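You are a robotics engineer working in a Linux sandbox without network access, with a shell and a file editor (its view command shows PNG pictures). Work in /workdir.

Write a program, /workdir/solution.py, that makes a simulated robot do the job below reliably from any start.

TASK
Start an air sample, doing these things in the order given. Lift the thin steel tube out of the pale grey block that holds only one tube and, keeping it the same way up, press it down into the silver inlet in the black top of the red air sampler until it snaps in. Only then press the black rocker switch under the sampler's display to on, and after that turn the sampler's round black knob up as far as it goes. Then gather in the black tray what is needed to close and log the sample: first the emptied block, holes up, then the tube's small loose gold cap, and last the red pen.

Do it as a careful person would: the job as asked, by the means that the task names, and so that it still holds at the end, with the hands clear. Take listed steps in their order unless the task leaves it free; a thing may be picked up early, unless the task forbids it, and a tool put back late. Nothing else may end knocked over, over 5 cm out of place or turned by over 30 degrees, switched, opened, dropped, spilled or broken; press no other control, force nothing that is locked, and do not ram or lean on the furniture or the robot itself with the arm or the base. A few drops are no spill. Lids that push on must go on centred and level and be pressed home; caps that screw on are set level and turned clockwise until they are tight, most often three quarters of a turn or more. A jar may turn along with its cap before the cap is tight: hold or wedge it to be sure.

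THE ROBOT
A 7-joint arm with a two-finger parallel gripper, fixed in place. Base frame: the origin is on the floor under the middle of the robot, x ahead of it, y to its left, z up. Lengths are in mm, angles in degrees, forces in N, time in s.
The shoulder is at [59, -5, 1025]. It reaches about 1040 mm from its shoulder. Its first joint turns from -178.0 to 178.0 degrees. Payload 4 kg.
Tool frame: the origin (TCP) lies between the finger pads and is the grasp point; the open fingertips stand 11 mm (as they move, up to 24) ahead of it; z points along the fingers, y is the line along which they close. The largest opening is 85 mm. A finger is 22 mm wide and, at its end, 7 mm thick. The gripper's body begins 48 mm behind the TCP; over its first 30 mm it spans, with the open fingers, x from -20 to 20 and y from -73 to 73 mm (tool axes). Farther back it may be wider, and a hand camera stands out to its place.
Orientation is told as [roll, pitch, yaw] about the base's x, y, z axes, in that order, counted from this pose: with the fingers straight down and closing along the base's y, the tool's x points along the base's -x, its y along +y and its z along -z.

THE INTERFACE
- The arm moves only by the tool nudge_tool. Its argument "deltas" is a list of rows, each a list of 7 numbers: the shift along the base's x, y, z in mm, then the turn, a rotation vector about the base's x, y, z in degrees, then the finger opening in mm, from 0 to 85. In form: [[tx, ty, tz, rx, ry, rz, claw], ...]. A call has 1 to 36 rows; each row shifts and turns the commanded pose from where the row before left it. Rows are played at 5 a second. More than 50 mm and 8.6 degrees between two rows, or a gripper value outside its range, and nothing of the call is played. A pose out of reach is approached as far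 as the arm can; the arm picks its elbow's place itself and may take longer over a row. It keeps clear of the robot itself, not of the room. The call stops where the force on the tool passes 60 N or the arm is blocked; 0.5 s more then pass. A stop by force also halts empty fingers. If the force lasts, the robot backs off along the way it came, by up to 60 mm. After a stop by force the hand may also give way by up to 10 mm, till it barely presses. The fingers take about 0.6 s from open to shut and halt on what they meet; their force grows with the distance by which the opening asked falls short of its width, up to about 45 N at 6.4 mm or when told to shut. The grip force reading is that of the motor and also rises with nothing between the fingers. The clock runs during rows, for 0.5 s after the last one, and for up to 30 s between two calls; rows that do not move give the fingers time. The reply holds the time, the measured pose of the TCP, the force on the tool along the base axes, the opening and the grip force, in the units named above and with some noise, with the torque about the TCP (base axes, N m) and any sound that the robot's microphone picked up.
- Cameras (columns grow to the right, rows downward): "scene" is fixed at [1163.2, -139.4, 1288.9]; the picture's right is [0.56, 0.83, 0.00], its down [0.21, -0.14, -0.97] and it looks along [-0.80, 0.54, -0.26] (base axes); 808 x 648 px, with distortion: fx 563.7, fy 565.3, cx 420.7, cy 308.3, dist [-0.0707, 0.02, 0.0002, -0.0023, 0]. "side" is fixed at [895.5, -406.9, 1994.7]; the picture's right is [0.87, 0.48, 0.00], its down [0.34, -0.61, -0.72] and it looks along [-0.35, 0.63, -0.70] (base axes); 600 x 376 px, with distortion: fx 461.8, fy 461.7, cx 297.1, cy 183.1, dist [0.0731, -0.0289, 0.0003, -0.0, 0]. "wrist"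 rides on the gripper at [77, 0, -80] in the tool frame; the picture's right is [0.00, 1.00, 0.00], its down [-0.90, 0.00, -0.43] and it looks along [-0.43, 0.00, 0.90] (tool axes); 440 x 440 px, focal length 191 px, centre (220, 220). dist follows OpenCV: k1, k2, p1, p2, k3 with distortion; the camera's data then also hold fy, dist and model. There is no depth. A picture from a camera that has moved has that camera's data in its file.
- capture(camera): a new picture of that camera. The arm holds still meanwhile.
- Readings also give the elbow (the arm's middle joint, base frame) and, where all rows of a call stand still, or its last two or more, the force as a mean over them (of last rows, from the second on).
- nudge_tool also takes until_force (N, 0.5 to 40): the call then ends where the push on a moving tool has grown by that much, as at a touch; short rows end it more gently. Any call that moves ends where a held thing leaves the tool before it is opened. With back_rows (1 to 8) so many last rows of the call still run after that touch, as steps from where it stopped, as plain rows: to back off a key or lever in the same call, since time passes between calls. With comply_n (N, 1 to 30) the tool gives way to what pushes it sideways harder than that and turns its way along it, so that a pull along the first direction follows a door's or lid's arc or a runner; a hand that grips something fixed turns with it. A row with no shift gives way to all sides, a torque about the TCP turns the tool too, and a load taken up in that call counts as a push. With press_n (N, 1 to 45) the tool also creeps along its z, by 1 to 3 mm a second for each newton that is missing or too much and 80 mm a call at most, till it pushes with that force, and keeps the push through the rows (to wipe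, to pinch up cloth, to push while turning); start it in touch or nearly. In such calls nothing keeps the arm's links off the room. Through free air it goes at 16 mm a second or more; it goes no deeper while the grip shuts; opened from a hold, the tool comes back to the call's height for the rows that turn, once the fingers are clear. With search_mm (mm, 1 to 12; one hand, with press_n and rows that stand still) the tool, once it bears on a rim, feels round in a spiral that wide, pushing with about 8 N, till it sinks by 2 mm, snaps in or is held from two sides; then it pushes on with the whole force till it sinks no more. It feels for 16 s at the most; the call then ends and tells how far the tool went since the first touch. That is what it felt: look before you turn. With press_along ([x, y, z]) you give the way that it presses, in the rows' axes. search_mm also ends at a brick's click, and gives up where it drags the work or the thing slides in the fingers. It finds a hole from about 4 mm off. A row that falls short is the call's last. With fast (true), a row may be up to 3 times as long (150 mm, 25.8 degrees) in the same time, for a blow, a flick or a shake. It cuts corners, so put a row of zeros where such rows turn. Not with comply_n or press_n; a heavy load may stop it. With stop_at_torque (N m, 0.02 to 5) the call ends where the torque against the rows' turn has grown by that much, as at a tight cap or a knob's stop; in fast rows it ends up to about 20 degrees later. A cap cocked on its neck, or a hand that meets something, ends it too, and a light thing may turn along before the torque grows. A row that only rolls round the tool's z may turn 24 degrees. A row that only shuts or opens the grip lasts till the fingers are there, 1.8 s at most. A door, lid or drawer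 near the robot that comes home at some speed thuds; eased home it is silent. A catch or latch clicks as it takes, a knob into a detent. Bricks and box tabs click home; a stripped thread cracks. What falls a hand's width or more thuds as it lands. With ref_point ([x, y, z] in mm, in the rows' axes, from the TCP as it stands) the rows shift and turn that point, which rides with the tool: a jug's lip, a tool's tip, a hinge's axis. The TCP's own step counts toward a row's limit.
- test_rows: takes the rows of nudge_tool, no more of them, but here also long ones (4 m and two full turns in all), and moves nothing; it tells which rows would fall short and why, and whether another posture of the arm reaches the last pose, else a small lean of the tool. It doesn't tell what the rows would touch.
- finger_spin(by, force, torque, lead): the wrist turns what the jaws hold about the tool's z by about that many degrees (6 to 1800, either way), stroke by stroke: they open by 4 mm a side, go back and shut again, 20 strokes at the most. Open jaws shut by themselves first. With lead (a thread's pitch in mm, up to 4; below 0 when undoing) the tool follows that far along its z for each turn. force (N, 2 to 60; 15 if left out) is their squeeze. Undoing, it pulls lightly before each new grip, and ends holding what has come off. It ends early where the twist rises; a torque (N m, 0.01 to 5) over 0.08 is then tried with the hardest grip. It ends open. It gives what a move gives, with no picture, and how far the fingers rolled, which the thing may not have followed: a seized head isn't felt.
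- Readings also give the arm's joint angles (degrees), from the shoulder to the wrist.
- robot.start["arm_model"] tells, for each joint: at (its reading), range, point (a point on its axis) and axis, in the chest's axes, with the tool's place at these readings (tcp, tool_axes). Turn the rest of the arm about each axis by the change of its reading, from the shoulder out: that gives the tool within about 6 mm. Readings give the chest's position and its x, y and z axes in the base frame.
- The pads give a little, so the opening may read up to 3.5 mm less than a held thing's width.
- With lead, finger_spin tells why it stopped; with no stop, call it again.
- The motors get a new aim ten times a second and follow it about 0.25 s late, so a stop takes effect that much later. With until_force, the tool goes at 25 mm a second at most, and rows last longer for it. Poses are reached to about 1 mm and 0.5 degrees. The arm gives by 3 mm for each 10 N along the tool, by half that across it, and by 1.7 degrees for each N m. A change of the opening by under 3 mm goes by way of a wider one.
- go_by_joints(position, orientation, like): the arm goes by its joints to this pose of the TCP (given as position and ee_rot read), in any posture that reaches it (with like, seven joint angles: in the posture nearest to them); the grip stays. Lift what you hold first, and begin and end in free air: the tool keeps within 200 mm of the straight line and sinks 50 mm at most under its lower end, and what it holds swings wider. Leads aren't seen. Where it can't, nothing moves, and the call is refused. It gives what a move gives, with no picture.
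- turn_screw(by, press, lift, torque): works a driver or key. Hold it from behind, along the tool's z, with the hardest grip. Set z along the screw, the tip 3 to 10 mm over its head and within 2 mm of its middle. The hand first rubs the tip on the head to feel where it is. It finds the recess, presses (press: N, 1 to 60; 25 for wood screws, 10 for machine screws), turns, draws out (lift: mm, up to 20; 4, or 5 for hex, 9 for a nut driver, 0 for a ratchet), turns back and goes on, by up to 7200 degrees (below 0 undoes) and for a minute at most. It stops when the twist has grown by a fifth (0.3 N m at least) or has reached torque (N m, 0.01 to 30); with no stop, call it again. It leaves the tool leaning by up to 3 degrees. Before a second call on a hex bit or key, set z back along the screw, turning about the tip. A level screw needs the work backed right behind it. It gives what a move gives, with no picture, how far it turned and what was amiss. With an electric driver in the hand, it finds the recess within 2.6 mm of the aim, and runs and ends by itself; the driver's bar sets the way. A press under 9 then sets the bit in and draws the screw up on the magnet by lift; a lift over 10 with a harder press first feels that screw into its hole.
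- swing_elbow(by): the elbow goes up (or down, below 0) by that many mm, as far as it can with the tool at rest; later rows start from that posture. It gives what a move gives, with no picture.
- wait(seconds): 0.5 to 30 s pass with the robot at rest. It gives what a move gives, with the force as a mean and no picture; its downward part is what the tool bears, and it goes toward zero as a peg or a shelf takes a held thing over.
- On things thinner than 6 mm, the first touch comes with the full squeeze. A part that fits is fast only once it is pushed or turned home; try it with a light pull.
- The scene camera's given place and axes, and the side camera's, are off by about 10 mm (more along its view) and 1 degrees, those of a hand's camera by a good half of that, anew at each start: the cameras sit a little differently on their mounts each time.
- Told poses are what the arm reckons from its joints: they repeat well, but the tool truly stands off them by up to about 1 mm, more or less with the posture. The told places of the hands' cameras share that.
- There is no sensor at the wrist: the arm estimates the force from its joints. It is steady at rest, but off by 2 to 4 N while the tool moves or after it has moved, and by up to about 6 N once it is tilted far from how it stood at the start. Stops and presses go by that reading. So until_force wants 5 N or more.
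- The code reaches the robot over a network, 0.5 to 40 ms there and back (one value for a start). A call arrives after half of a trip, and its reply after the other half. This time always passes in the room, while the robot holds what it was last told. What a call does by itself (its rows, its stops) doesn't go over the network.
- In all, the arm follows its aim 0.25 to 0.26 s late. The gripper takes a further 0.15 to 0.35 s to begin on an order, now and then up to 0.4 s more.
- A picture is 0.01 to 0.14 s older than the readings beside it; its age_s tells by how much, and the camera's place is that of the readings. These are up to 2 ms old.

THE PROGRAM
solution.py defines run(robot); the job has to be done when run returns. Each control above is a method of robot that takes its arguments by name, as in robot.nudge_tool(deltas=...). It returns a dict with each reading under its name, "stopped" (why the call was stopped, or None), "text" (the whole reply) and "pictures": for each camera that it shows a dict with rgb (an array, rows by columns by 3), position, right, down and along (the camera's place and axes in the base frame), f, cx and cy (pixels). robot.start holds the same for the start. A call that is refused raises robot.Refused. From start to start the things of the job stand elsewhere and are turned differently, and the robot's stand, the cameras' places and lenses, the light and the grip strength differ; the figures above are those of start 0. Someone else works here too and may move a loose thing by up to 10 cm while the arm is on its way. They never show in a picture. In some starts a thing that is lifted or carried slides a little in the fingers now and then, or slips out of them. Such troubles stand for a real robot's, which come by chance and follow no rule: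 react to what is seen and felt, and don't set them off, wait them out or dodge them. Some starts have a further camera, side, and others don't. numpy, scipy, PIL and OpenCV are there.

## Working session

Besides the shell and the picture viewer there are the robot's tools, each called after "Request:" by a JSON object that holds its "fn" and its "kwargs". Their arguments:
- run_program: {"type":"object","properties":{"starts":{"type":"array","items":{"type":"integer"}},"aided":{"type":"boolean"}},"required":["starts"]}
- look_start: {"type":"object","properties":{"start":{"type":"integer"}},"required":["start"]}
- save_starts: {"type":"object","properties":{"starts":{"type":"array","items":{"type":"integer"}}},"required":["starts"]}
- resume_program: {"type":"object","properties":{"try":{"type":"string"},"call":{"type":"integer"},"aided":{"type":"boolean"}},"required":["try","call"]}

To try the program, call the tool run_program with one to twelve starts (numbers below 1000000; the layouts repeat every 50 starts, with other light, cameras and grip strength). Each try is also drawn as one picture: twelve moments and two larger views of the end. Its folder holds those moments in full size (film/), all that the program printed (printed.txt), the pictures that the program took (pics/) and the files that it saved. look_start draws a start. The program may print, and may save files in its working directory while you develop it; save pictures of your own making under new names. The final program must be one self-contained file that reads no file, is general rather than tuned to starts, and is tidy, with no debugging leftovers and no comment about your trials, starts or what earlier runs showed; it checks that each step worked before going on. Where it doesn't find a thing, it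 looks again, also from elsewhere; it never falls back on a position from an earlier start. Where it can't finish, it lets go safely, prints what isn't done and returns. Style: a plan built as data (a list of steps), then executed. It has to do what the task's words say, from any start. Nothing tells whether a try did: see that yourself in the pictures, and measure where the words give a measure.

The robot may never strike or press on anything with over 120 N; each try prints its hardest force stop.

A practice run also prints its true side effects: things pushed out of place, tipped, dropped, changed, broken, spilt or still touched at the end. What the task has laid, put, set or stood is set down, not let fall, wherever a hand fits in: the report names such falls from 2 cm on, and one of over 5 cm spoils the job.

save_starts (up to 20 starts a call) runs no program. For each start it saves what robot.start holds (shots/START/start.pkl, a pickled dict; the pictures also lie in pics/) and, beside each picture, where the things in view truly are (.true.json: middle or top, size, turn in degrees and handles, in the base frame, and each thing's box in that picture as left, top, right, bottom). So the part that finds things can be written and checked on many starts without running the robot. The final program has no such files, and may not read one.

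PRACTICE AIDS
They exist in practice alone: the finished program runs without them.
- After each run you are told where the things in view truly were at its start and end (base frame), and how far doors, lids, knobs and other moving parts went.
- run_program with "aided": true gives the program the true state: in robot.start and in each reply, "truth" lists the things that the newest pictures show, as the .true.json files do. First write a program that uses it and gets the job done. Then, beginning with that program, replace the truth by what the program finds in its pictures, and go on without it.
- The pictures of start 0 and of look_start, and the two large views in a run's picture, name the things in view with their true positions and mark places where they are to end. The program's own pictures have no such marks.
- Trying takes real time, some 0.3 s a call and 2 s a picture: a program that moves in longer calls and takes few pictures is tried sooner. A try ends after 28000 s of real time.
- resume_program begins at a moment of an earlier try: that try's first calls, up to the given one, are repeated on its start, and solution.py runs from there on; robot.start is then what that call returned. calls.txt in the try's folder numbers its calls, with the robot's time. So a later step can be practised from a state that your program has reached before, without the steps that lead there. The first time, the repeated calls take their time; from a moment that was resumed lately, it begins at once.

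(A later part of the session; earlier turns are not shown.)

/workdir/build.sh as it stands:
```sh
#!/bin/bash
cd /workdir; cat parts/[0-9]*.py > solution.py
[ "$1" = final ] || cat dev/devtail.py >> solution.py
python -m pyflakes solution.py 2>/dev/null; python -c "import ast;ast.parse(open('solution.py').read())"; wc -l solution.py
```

```bash
cd /workdir && ./build.sh && wc -l parts/*.py solution.py && cat parts/00_head.py parts/10_geo.py parts/20_cam.py
```

```text
1413 solution.py
    20 parts/00_head.py
   123 parts/10_geo.py
   165 parts/20_cam.py
   172 parts/30_find.py
   133 parts/40_room.py
   195 parts/50_arm.py
   214 parts/60_ways.py
   353 parts/70_job.py
  1413 solution.py
  2788 total
"""Start an air sample, then gather the block, the cap and the pen in the tray.

Lengths are in mm, angles in degrees, forces in N. A pose of a thing is (x, y, z, yaw) in the base frame.
Everything is found with the wrist camera, whose mount is calibrated at the beginning of the job.
"""
import functools
import itertools
from collections import namedtuple

import cv2
import numpy as np
from scipy.ndimage import map_coordinates
from scipy.optimize import least_squares
from scipy.spatial.transform import Rotation


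class Trouble(Exception):
    """A step did not go as it should."""


# ---------------------------------------------------------------- geometry

X, Y, Z = np.eye(3)
FINGERS_DOWN = np.diag([-1.0, 1.0, -1.0])


class Tool(namedtuple("Tool", "at axes")):
    """A pose of the tool, or a stack of them: the TCP and the tool's axes as columns."""

    def shifted(self, by):
        return Tool(self.at + by, self.axes)

    def backed(self, distance):
        return self.shifted(-distance * self.axes[..., 2])

    def turned(self, axis, angle, about):
        rotation = turn(axis, angle)
        return Tool(about + rotation @ (self.at - about), rotation @ self.axes)

    def placed(self, pose):
        """From the frame of a thing that stands at a pose to the base frame."""
        return Tool(place(self.at, pose), turn(Z, pose[3]) @ self.axes)

    def within(self, pose):
        """From the base frame to that of a thing."""
        return Tool(local(self.at, pose), turn(Z, -pose[3]) @ self.axes)

    def carries(self, points):
        return self.at[..., None, :] + points @ np.swapaxes(self.axes, -1, -2)


def unit(v):
    v = np.asarray(v, float)
    return v / np.linalg.norm(v, axis=-1, keepdims=True)


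def flat(v):
    return np.asarray(v, float) * [1, 1, 0]


def at_height(p, z):
    return np.array([p[0], p[1], z], float)


def wrap(angle, period=360):
    return (angle + period / 2) % period - period / 2


def heading(angle):
    return np.array([np.cos(np.radians(angle)), np.sin(np.radians(angle)), 0.0])


def bearing(v):
    return np.degrees(np.arctan2(v[1], v[0]))


def turn(axis, angle):
    """Rotation matrix, or a stack of them, about an axis."""
    return Rotation.from_rotvec(np.multiply.outer(angle, axis), degrees=True).as_matrix()


def aim(azimuth, tilt):
    """Tool axes with the fingers tilted from straight down toward an azimuth, camera on that side."""
    return turn(Z, azimuth) @ turn(Y, 180 - tilt) @ turn(Z, 180)


def place(points, pose):
    """Points of a thing that stands at pose = (x, y, z, yaw), in the base frame."""
    return np.asarray(points, float) @ turn(Z, pose[3]).T + pose[:3]


def local(points, pose):
    return (points - pose[:3]) @ turn(Z, pose[3])


def twist(start, end):
    """The rotation vector that takes one set of axes to another."""
    return Rotation.from_matrix(end @ np.swapaxes(start, -1, -2)).as_rotvec(degrees=True)


def glide(poses, step, angle):
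    """The stack of tool poses along straight lines through the given ones, at most step and angle apart."""
    points, axes = [poses[0].at[None]], [poses[0].axes[None]]
    for start, end in zip(poses, poses[1:]):
        shift, spin = end.at - start.at, twist(start.axes, end.axes)
        count = int(max(np.linalg.norm(shift) / step, np.linalg.norm(spin) / angle)) + 1
        shares = np.arange(1, count + 1) / count
        points.append(start.at + np.outer(shares, shift))
        axes.append(turn(spin, shares) @ start.axes)
    return Tool(np.vstack(points), np.vstack(axes))


def fingertip(opening):
    """How far the fingertips stand ahead of the TCP."""
    return np.sqrt(57.15 ** 2 - (opening / 2 - 5.7) ** 2) - 32.85


def outline(corners, spacing, margin=0.12):
    """Samples along a flat convex polygon: rows of (point, direction along it, direction inward)."""
    corners = np.asarray(corners, float)
    rows = []
    for a, b in zip(corners, np.roll(corners, -1, 0)):
        along, inward = unit(b - a), corners.mean(0) - a
        inward = unit(inward - along * (inward @ along))
        count = max(2, round(np.linalg.norm(b - a) / spacing))
        rows += [(a + (b - a) * share, along, inward) for share in np.linspace(margin, 1 - margin, count)]
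    return np.array(rows)


def rectangle(half_x, half_y, z, x=0.0):
    return [[x - half_x, -half_y, z], [x + half_x, -half_y, z], [x + half_x, half_y, z], [x - half_x, half_y, z]]


def hexagon(across_flats, z):
    return [heading(angle) * across_flats / np.sqrt(3) + Z * z for angle in range(0, 360, 60)]


def placed_edges(edges, pose):
    moved = edges @ turn(Z, pose[3]).T
    moved[:, 0] += pose[:3]
    return moved


# ---------------------------------------------------------------- the hand and its camera

CAMERA_AT = np.array([77.0, 0.0, -80.0])
CAMERA_AXES = turn(Y, -25.5) @ turn(Z, 90)


def finger_parts(opening):
    """Convex pieces that hold the fingers and their links, each as the corners of its two faces in the tool frame."""
    tip, inner = fingertip(opening), opening / 2
    knuckle = (62 + opening / 12, -64 - opening / 4)
    profiles = [(11, [(inner, tip), (inner + 7.5, tip), (inner + 14, tip - 32), (inner + 14, tip - 38), (inner, tip - 38)]),
                (15, [(inner, tip - 38), (inner + 14, tip - 38), (inner + 30, tip - 46), knuckle, (42, -100), (20, -100)]),
                (20, [(inner, tip - 52), (inner + 15, tip - 52), (24, -85), (5, -85)])]
    return [np.array([[[x, side * y, z] for y, z in profile] for x in (-half, half)]) for half, profile in profiles for side in (-1, 1)]


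def corners_of(box):
    return np.array(list(itertools.product(*np.transpose(box))), float)


def sample(image, pixels):
    return map_coordinates(image, [pixels[..., 1] - 0.5, pixels[..., 0] - 0.5], order=1, mode="nearest")


class View:
    """A picture of the wrist camera, with the camera's place corrected by the mount's error."""

    def __init__(self, picture, opening, mount):
        self.colour = cv2.GaussianBlur(picture["rgb"].astype(np.float32), (0, 0), 0.7)
        self.grey = self.colour.mean(2)
        red, green, blue = np.moveaxis(self.colour, 2, 0)
        self.redness = red - np.maximum(green, blue)
        self.goldness = np.minimum(red, green) - blue
        self.focal, self.centre = picture["f"], np.array([picture["cx"], picture["cy"]])
        told = np.column_stack([picture["right"], picture["down"], picture["along"]])
        self.told_eye, self.told_axes = np.array(picture["position"], float), Rotation.from_matrix(told).as_matrix()
        self.tool_axes = self.told_axes @ CAMERA_AXES.T
        self.tcp = self.told_eye - self.tool_axes @ CAMERA_AT
        self.opening = opening
        self.remount(mount)
        self.mask_hand()

    def remount(self, mount):
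        self.eye = self.told_eye + self.told_axes @ mount[:3]
        self.axes = self.told_axes @ Rotation.from_rotvec(mount[3:6], degrees=True).as_matrix()

    def from_tool(self, points):
        return points @ self.tool_axes.T + self.tcp

    def project(self, points):
        seen = (points - self.eye) @ self.axes
        return seen[..., :2] / np.maximum(seen[..., 2:], 1.0) * self.focal + self.centre

    def rays(self, pixels):
        plane = (np.asarray(pixels, float) - self.centre) / self.focal
        return unit(np.concatenate([plane, np.ones_like(plane[..., :1])], -1)) @ self.axes.T

    def on_level(self, pixels, z):
        rays = self.rays(pixels)
        return self.eye + rays * (z - self.eye[2]) / np.minimum(rays[..., 2:], -1e-3)

    def mask_hand(self):
        """Mark the pixels that the hand does not hide as free."""
        hidden = np.zeros(self.grey.shape, np.uint8)
        for points in [*finger_parts(self.opening), corners_of([[-30, -45, -110], [24, 45, -50]])]:
            pixels = self.project(self.from_tool(points.reshape(-1, 3)))
            cv2.fillConvexPoly(hidden, cv2.convexHull(np.clip(pixels, -5000, 5000).astype(np.int32)), 1)
        hidden[[0, -1]] = hidden[:, [0, -1]] = 1
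        self.free = 1 - cv2.dilate(hidden, np.ones((3, 3), np.uint8)).astype(np.float32)

    def shows(self, pixels):
        return sample(self.free, pixels) > 0.99

    def across(self, edges):
        """Pixels of edge samples, and the directions in the picture from their dark to their bright side."""
        pixels = self.project(edges[..., 0, :])
        along = self.project(edges[..., 0, :] + 0.2 * edges[..., 1, :]) - pixels
        normal = along[..., ::-1] * [1, -1] / (np.linalg.norm(along, axis=-1, keepdims=True) + 1e-9)
        bright = self.project(edges[..., 0, :] + 0.2 * edges[..., 2, :]) - pixels
        return pixels, normal * np.sign(np.sum(bright * normal, -1, keepdims=True))

    def trace(self, image, edges, reach):
        """The steepest rise of the image within reach pixels of each edge sample: place, direction, height."""
        pixels, normal = self.across(edges)
        offsets = np.arange(-reach - 1, reach + 1.01, 0.25)
        profile = sample(image, pixels[:, None] + offsets[:, None] * normal[:, None])
        rise = profile[:, 4:] - profile[:, :-4]
        best = np.argmax(rise[:, 2:-2], 1) + 2
        before, peak, after = np.take_along_axis(rise, best[:, None] + [-2, 0, 2], 1).T
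        shift = offsets[2:-2][best] + 0.5 * np.clip(0.5 * (before - after) / np.minimum(before - 2 * peak + after, -1e-6), -1, 1)
        return pixels + shift[:, None] * normal, normal, peak


def pad_edges(opening):
    """Edges of the pale strips on the sides of the finger pads, in the tool frame."""
    near, far, tip = opening / 2 + 1.42, opening / 2 + 6.61, fingertip(opening) - 3.08
    strip = np.array([[11, near, tip], [11, far, tip], [11, far, tip - 33.93], [11, near, tip - 33.93]])
    return np.vstack([outline(strip * [1, side, 1], 3, margin=0.25) for side in (-1, 1)])


def pads_seen(view):
    edges = pad_edges(view.opening) @ view.tool_axes.T
    edges[:, 0] += view.tcp
    return edges


def shared_features(views):
    """Pairs of views with the pixels of the features that both show."""
    sift = cv2.SIFT_create(1500, contrastThreshold=0.01, enable_precise_upscale=True)
    found = []
    for view in views:
        mask = cv2.erode(view.free.astype(np.uint8), np.ones((13, 13), np.uint8))
        points, looks = sift.detectAndCompute((255 * (view.grey / 255) ** 0.6).astype(np.uint8), mask)
        if len(points) > 20:
            found.append((view, np.array([point.pt for point in points]) + 0.5, looks))
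    for (a, pixels_a, looks_a), (b, pixels_b, looks_b) in itertools.combinations(found, 2):
        pairs = [(best.queryIdx, best.trainIdx) for best, second in cv2.BFMatcher().knnMatch(looks_a, looks_b, k=2)
                 if best.distance < 0.75 * second.distance]
        if len(pairs) >= 8 and np.linalg.norm(a.eye - b.eye) > 30:
            first, second = np.transpose(pairs)
            yield a, b, pixels_a[first], pixels_b[second]


def ray_gap(a, b, pixels_a, pixels_b):
    """By how many pixels the two rays to each shared feature miss each other."""
    base, rays_a, rays_b = unit(b.eye - a.eye), a.rays(pixels_a), b.rays(pixels_b)
    plane_a, plane_b = np.cross(base, rays_a), np.cross(base, rays_b)
    return a.focal * np.sum(plane_a * rays_b, 1) / np.sqrt(np.sum(plane_a ** 2 + plane_b ** 2, 1))


def calibrate(views):
    """The mount's error (shift and turn in camera axes), from the pads and from features seen twice."""
    def remount(mount):
        for view in views:
            view.remount(mount)

    steps = np.arange(-18.0, 18.1)
    shifts = np.array(list(itertools.product(steps, steps, steps)))
    remount(np.zeros(6))
    edges = pads_seen(views[0])
    normal = views[0].across(edges)[1]
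    down, right = np.gradient(cv2.GaussianBlur(np.mean([np.log(view.grey + 10) for view in views], 0), (0, 0), 1.0))
    column, row = np.moveaxis(views[0].project(edges[:, 0] - (shifts @ views[0].told_axes.T)[:, None]).astype(int), -1, 0)
    rise = right[row, column] * normal[:, 0] + down[row, column] * normal[:, 1]
    mount = np.r_[shifts[np.argmax(np.clip(rise, -0.05, 0.12).mean(1))], 0, 0, 0]
    remount(mount)
    for view in views:
        view.mask_hand()
    features = list(shared_features(views))
    for reach, slack in ((2.5, 8), (1.5, 2), (1.5, 1)):
        remount(mount)
        pads = [(view, pads_seen(view), *view.trace(view.grey, pads_seen(view), reach)) for view in views]
        fits = [np.abs(ray_gap(*pair)) < slack for pair in features]

        def errors(guess):
            remount(guess)
            return np.concatenate(
                [np.sum((view.project(edges[:, 0]) - pixels) * normal, 1)[peak > 2] for view, edges, pixels, normal, peak in pads]
                + [ray_gap(*pair)[fit] for pair, fit in zip(features, fits)] + [guess[3:] * 0.3])

        mount = least_squares(errors, mount, loss="cauchy", f_scale=slack / 4).x
    remount(mount)
    return mount
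```

```bash
cd /workdir && cat parts/30_find.py parts/40_room.py
```

```text
# ---------------------------------------------------------------- the things, and finding them

BENCH = 852.0
SAMPLER_HALF = np.array([99.2, 69.7])
INLET = np.array([0.0, 0.0, 346.0])
DISPLAY = np.array([0.0, -70.3, 234.0])
ROCKER = np.array([-50.0, -69.7, 174.0])
KNOB = np.array([40.5, -69.7, 174.0])
FACE = turn(X, 90)
KNOB_WIDTH, KNOB_HEIGHT, KNOB_TRAVEL = 34.0, 17.3, 180.0
HOLE_PITCH = 42.0
TUBE_LENGTH, TUBE_WIDTH, NUT_WIDTH = 95.0, 6.0, 16.5
TUBE_FOOT = np.array([-HOLE_PITCH, 0.0, 6.0])

# edges: rows of (point, along, toward the bright side, side from which it shows) in the thing's frame;
# channel and contrast: the picture in which they show, and how strongly; cell and step: the scan's grid.
Shape = namedtuple("Shape", "edges channel contrast cell step period")


def edges_of(corners, spacing, margin=0.12, bright=1, seen_from=0, lean=0.0):
    """Edges of a level polygon, bright inside (1) or outside (-1), seen from within (-1), without (1) or above (0)."""
    point, along, inward = np.moveaxis(outline(corners, spacing, margin), 1, 0)
    return np.stack([point, along, bright * (inward + lean * Z), -seen_from * inward + (seen_from == 0) * Z], 1)


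SHAPES = {
    "sampler": Shape(np.vstack([edges_of(rectangle(*SAMPLER_HALF, z), 20, 0.18, bright, 1, 3.0)
                                for z, bright in ((127.5, 1), (291.7, -1))]), "redness", 0.7, 8, 7.5, 180),
    "inlet": Shape(edges_of(hexagon(NUT_WIDTH, INLET[2]), 5, 0.3), "grey", 0.6, 2, 15, 60),
    "block": Shape(np.vstack([edges_of(rectangle(65, 21, 30), 14, seen_from=-1), edges_of(rectangle(65, 21, 0), 28, seen_from=1)]
                             + [edges_of(rectangle(6.3, 6.3, 30, x * HOLE_PITCH), 9, 0.35, -1) for x in (-1, 0, 1)]),
                   "grey", 0.5, 4, 6, 180),
    "cap": Shape(edges_of(hexagon(12, 12), 5, 0.3), "goldness", 0.35, 3, 30, 60),
    "glaring cap": Shape(edges_of(hexagon(12, 12), 5, 0.3), "grey", 0.4, 2, 15, 60),
    "pen": Shape(edges_of(rectangle(40.9, 4.9, 6), 9, 0.2), "redness", 0.4, 3, 6, 180),
    "fallen tube": Shape(edges_of(rectangle(TUBE_LENGTH / 2, 3.2, 4), 9, 0.2), "grey", 0.4, 3, 4, 180),
    "tray": Shape(np.vstack([edges_of(rectangle(127.5, 92.7, 50), 25, 0.2, -1, -1), edges_of(rectangle(126.5, 91.5, 0), 25, 0.2, -1, 1)]),
                  "grey", 0.4, 8, 6, 180),
}
SHAPES["face"] = SHAPES["sampler"]._replace(cell=4, edges=np.vstack([
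    SHAPES["sampler"].edges, edges_of(rectangle(64.5, 20.5, 0), 8, bright=-1) @ FACE.T + np.outer([1, 0, 0, 0], DISPLAY)]))


def scan(views, shape, centre, span, count):
    """The poses within span of a centre at which the shape's edges stand out most in the views."""
    half, rim = int(span / shape.cell), int(np.linalg.norm(shape.edges[:, 0, :2], axis=1).max() / shape.cell) + 3
    steps = np.arange(-half - rim, half + rim + 1) * shape.cell
    grid = np.stack(np.meshgrid(steps + centre[0], steps + centre[1], [BENCH], indexing="ij"), -1)[:, :, 0]
    yaws = np.arange(0, shape.period, shape.step)
    total, number = np.zeros((2, len(yaws), 2 * half + 1, 2 * half + 1), np.float32)

    def window(level, offset):
        i, j = np.round(offset[:2] / shape.cell).astype(int) + rim
        return level[i:i + 2 * half + 1, j:j + 2 * half + 1]

    for view, z in itertools.product(views, np.unique(shape.edges[:, 0, 2])):
        pixels = view.project(grid + Z * z)
        level, shown = sample(getattr(view, shape.channel), pixels), view.shows(pixels)
        scale = (sample(view.grey, pixels) + 6) * np.float32(shape.contrast / 2)
        to_eye = np.moveaxis(view.eye - window(grid, 0 * Z), -1, 0).astype(np.float32)
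        for k, yaw in enumerate(yaws):
            for point, _, bright, facing in shape.edges[shape.edges[:, 0, 2] == z] @ turn(Z, yaw).T:
                light, dark = point + np.outer([1, -1], unit(flat(bright))) * shape.cell
                seen = window(shown, light) & window(shown, dark)
                if facing[2] == 0:
                    seen &= to_eye[0] * np.float32(facing[0]) + to_eye[1] * np.float32(facing[1]) > point @ facing
                rise = (window(level, light) - window(level, dark)) / (window(scale, light) + window(scale, dark))
                total[k] += np.clip(rise, -1, 1) * seen
                number[k] += seen
    total /= number + 0.3 * len(shape.edges)
    for _ in range(count):
        k, i, j = np.unravel_index(np.argmax(total), total.shape)
        yield np.r_[grid[i + rim, j + rim], yaws[k]]
        total[:, max(i - rim // 2, 0):i + rim // 2 + 1, max(j - rim // 2, 0):j + rim // 2 + 1] = -np.inf


def fit(views, shape, first, level_known=True):
    """Draw a pose onto the edges in the views. Returns it, the share of its edges that match, and their number."""
    free, change = np.array([1, 1, not level_known, 1]), np.zeros(4)
    for reach in (1.3 * shape.cell, 0.6 * shape.cell, 0):
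        traced, wanted = [], 0
        for view in views:
            edges = placed_edges(shape.edges, first + free * change)
            per_mm = view.focal / np.linalg.norm(view.eye - edges[:, 0].mean(0))
            pixels, normal, peak = view.trace(getattr(view, shape.channel), edges, max(1.5, round(reach * per_mm)))
            seen = view.shows(pixels) & (np.sum(unit(view.eye - edges[:, 0]) * edges[:, 3], 1) > 0.02)
            found = seen & (peak > 0.15 * shape.contrast * (sample(view.grey, pixels) + 6))
            traced.append((view, shape.edges[found, 0], pixels[found], normal[found] / max(per_mm, 1)))
            wanted += seen.sum()

        def errors(guess):
            return np.concatenate([np.sum((view.project(place(points, first + free * guess)) - pixels) * normal, 1)
                                   for view, points, pixels, normal in traced] + [guess * [0.02, 0.02, 0.1, 0.01]])

        result = least_squares(errors, change, loss="cauchy", f_scale=0.5 + reach / 8)
        change = result.x
    matched = np.sum(np.abs(result.fun[:-4]) < 1)
    return first + free * change, matched / max(wanted, 1), matched


def rod_contrast(views, start, end, radius):
    """How strongly a thin rod between two points stands out from what lies on both sides of it."""
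    line, contrasts = np.linspace(start, end, 15), []
    for view in views:
        aside = np.cross(unit(start - view.eye), unit(end - start))
        pixels = view.project(line[:, None] + np.outer([-2.3, 2.3, -0.7, -0.35, 0, 0.35, 0.7], unit(aside) * radius))
        level = np.log(sample(view.grey, pixels[view.shows(pixels).all(1)]) + 6)
        if len(level) > 7 and np.linalg.norm(aside) > 0.25:
            sides, rod = level[:, :2], level[:, 2:]
            contrasts.append(np.median(np.maximum(rod.max(1) - sides.max(1), sides.min(1) - rod.min(1))))
    return np.mean(contrasts) if contrasts else 0.0


def tube_contrast(views, foot):
    return rod_contrast(views, foot + Z * 30, foot + Z * 92, 3.2)


def display_evidence(views, sampler):
    """Above 0 where the views show a display on the sampler's face, below 0 where they show plain red there."""
    points = place(DISPLAY + np.outer(np.linspace(-50, 50, 11), X), sampler)
    evidence = 0.0
    for view in views:
        pixels = view.project(points)
        red = sample(view.redness, pixels) > 0.4 * (sample(view.grey, pixels) + 6)
        squareness = unit(view.eye - points[5]) @ heading(sampler[3] - 90)
        evidence += max(squareness, 0) * np.sum((1 - 2 * red) * view.shows(pixels))
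    return evidence


def gold_evidence(views, point):
    """Above 0 where the views show gold at a point."""
    pixels = [(view, view.project(point[None])) for view in views]
    return max([(sample(view.goldness, at) / (sample(view.grey, at) + 6))[0] - 0.15 for view, at in pixels if view.shows(at)], default=-1)


# For things whose outline is the same when turned round: the evidence that a pose is the right way round.
LANDMARKS = {
    "sampler": display_evidence,
    "block": lambda views, pose: tube_contrast(views, place(TUBE_FOOT, pose)),
    "pen": lambda views, pose: rod_contrast(views, place([76, 0, 5], pose), place([88, 0, 5], pose), 3.5),
    "fallen tube": lambda views, pose: gold_evidence(views, place([-41, 0, 7], pose)),
}


def spot(views, name, near, span, level_known=True):
    """The pose of a thing that the views show within span of a place, or None."""
    shape, landmark = SHAPES[name], LANDMARKS.get(name)
    fits = [fit(views, shape, first, level_known) for first in scan(views, shape, near, span, 4 if span > 50 else 1)]
    for pose, share, matched in sorted(fits, key=lambda found: -found[2] * found[1] ** 2):
        if share > 0.78 and matched > 0.35 * len(shape.edges):
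            if landmark:
                pose = max(pose, pose + [0, 0, 0, 180], key=lambda turned: landmark(views, turned))
            if name != "fallen tube" or landmark(views, pose) > 0:
                return pose
    return None


def pointer_angle(view, sampler):
    """How far the white pointer on the knob is turned clockwise from straight up, or None if it does not show."""
    steps = np.arange(-17, 17.1, 0.25)
    spots = np.array([[x, y, KNOB_HEIGHT] for x in steps for y in steps if np.hypot(x, y) < 17])
    pixels = view.project(place(spots @ FACE.T + KNOB, sampler))
    pale = (sample(view.colour.min(2), pixels) - sample(np.maximum(view.redness, 0), pixels)) * view.shows(pixels)
    weights = np.maximum(pale - (pale.max() + np.median(pale)) / 2, 0)
    middle = np.average(spots[:, :2], 0, weights + 1e-9)
    spreads, directions = np.linalg.eigh(np.cov(spots[:, :2].T, aweights=weights + 1e-9))
    along = directions[:, 1] * np.sign(directions[:, 1] @ middle)
    if spreads[1] < 4 * spreads[0] or along @ middle < 3:
        return None
    return wrap(-bearing(along)) + 90


# ---------------------------------------------------------------- keeping clear

SHOULDER = np.array([60.0, 0.0, 1025.0])
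UPPER_ARM, FOREARM, HAND = 420.8, 314.3, 309.4
LEGS = (80, 200, 320)

# part: (the thing it belongs to, upright prisms as (x, y, half x, half y, corner radius, bottom, top) in its frame)
SOLIDS = {
    "stand": ("robot", [(60, 0, 60, 60, 60, 700, 1075), (-58, 160, 30, 30, 30, 700, 1500), (-13, 177, 55, 95, 20, 1495, 1570)]),
    "body": ("sampler", [(0, 0, 99.2, 70.5, 24, 98, 340)]),
    "knob": ("sampler", [(40, -78, 17, 9, 0, 157, 191)]),
    "rocker": ("sampler", [(-50, -76, 12, 8, 0, 154, 194)]),
    "legs": ("sampler", [(*heading(leg)[:2] * radius, 12, 12, 12, 82 - radius, 106 - radius) for leg in LEGS for radius in (90, 68, 46)]),
    "seated tube": ("sampler", [(0, 0, 6, 6, 6, 340, 441)]),
    "tube": ("block", [(-HOLE_PITCH, 0, 6, 6, 6, 6, 101)]),
    "fallen tube": ("fallen tube", [(0, 0, 48, 5, 0, 0, 10)]),
    "block": ("block", [(0, 0, 65, 21, 0, 0, 30)]),
    "cap": ("cap", [(0, 0, 6.5, 6.5, 6.5, 0, 12)]),
    "pen": ("pen", [(21.6, 0, 71, 6, 0, 0, 10)]),
    "tray": ("tray", [(0, side * 90, 128, 3, 0, 0, 50) for side in (-1, 1)] + [(side * 125, 0, 3, 93, 0, 0, 50) for side in (-1, 1)]),
}
# Above each height over the bench, how far from the robot the room is taken to be free; the last three hold only
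# once the sampler has been found.
HEADROOM = [(0, 470), (380, 790), (0, 630), (70, 680), (110, 745)]
# How far to each side of the line from the robot to a thing the bench is taken to be free of other tall things.
ELBOW_ROOM = {"sampler": 300, "block": 260, "tray": 190, "fallen tube": 200, "cap": 160, "pen": 160}

# A piece of a planned path: tool poses, the fingers' opening, the least clearance, the parts that may be
# touched, and points (tool frame) of what is held.
Stretch = namedtuple("Stretch", "poses opening margin touching load", defaults=(2.0, (), ()))
TRANSIT = 18.0


def box_points(box, spacing):
    """Points along the twelve edges of a box."""
    lines = [np.linspace(low, high, int(abs(high - low) / spacing) + 2) for low, high in np.transpose(box)]
    points = np.array(list(itertools.product(*lines)))
    return points[(np.isclose(points, box[0]) | np.isclose(points, box[1])).sum(1) >= 2]


def box_of(name):
    x, y, half_x, half_y, _, bottom, top = SOLIDS[name][1][0]
    return np.array([[x - half_x, y - half_y, bottom], [x + half_x, y + half_y, top]])


@functools.lru_cache(maxsize=None)
def hand_spheres(opening):
    """Spheres (x, y, z, radius) in the tool frame that stand for the hand, from the fingertips to the wrist."""
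    faces = [face for part in finger_parts(opening)[:4] for face in (*part, part.mean(0))]
    fingers = [[*point, 0] for face in faces for point in outline(face, 10, 0)[:, 0]]
    fittings = [[[-53, -16, -126], [-30, 16, -88]], [[62, -15, -122], [97, 15, -78]], [[30, -45, -170], [78, 45, -142]]]
    camera = [[*point, 3] for box in fittings for point in box_points(box, 22)]
    return np.unique(fingers + camera + [[0, 0, z, 42] for z in range(-105, -290, -23)] + [[0, 0, -HAND, 64]], axis=0)


def elbow_place(wrist, swivel):
    """Where the elbow is for a place of the wrist, swung by an angle from its highest place."""
    distance = np.linalg.norm(wrist - SHOULDER, axis=-1, keepdims=True)
    out = (wrist - SHOULDER) / distance
    along = (UPPER_ARM ** 2 - FOREARM ** 2 + distance ** 2) / (2 * distance)
    up = unit(Z - out * out[..., 2:])
    aside = up * np.cos(np.radians(swivel)) + np.cross(out, up) * np.sin(np.radians(swivel))
    return SHOULDER + out * along + aside * np.sqrt(np.maximum(UPPER_ARM ** 2 - along ** 2, 1))


def ease(tool):
    """How far within the arm's reach tool poses are: 0 at the limit, 1 with room to spare."""
    wrist = tool.backed(HAND).at
    distance = np.linalg.norm(wrist - SHOULDER, axis=-1)
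    straight = np.max([np.sum(unit(wrist - elbow_place(wrist, swivel)) * tool.axes[..., 2], -1) for swivel in (-35, 0, 35)], 0)
    bend = np.degrees(np.arccos(np.clip(straight, -1, 1)))
    return np.minimum(np.min([(726 - distance) / 80, (distance - 255) / 60, (113 - bend) / 25], 0), 1)


class Room:
    """The poses of the things as last seen, and the free space between them."""

    def __init__(self, things=(), absent=("seated tube",)):
        self.things, self.absent = dict(things, robot=np.zeros(4)), absent

    def free_space(self, points):
        """How deep points lie in the space near the robot, on the way to a thing of the job or high above the bench."""
        xs, ys, heights = np.moveaxis(points - at_height(SHOULDER, BENCH), -1, 0)
        radii = np.hypot(xs, ys)
        depths = [np.minimum(heights - height, radius - radii) for height, radius in HEADROOM[:5 if "sampler" in self.things else 2]]
        for name in self.things.keys() & ELBOW_ROOM:
            line = flat(self.things[name][:3] - SHOULDER)
            along = unit(line)
            reached = np.clip(xs * along[0] + ys * along[1], 0, line @ along - ELBOW_ROOM[name] / 5)
            depths.append(ELBOW_ROOM[name] - np.hypot(xs - reached * along[0], ys - reached * along[1]))
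        return np.minimum(np.max(depths, 0), heights)

    def clearance(self, points, radii, touching=()):
        """The least gap between spheres and the room, for each set of them."""
        gaps = self.free_space(points)
        for part, (owner, prisms) in SOLIDS.items():
            if owner not in self.things or part in touching or part in self.absent:
                continue
            inside = local(points, self.things[owner])
            reach = max(np.hypot(x, y) + np.hypot(half_x, half_y) for x, y, half_x, half_y, *_ in prisms) + 30 + radii
            near = (np.hypot(inside[..., 0], inside[..., 1]) < reach) & (inside[..., 2] < max(p[-1] for p in prisms) + 30 + radii)
            xs, ys, zs = inside[near].T
            for x, y, half_x, half_y, corner, bottom, top in prisms:
                dx, dy = np.abs(xs - x) - half_x + corner, np.abs(ys - y) - half_y + corner
                level = np.hypot(np.maximum(dx, 0), np.maximum(dy, 0)) + np.minimum(np.maximum(dx, dy), 0) - corner
                upright = np.maximum(bottom - zs, zs - top)
                gap = np.hypot(np.maximum(level, 0), np.maximum(upright, 0)) + np.minimum(np.maximum(level, upright), 0)
                gaps[near] = np.minimum(gaps[near], gap)
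        return (gaps - radii).min(-1)

    def hand_gaps(self, tool, stretch):
        spheres = hand_spheres(round(stretch.opening))
        if len(stretch.load):
            spheres = np.vstack([spheres, np.column_stack([stretch.load, np.zeros(len(stretch.load))])])
        return self.clearance(tool.carries(spheres[:, :3]), spheres[:, 3], stretch.touching)

    def admits(self, start, stretches):
        """A quick test of a path with the hand alone."""
        paths = []
        for stretch in stretches:
            paths.append(glide([start, *stretch.poses], 20, 8))
            start = stretch.poses[-1]
        return (all(ease(path).min() > 0 for path in paths)
                and all(roomy(self.hand_gaps(path, stretch), stretch.margin) for path, stretch in zip(paths, stretches)))


def roomy(gaps, margin):
    """Whether a path keeps its margin; it may begin and end closer to things, if it gets clear of them."""
    ramp = 1.5 * np.arange(len(gaps)) - 1
    wanted = np.min([np.full(len(gaps), margin), gaps[0] + ramp, max(gaps[-1], min(margin, 6) + 1) + ramp[::-1]], 0)
    return bool(np.all(gaps >= wanted))
```

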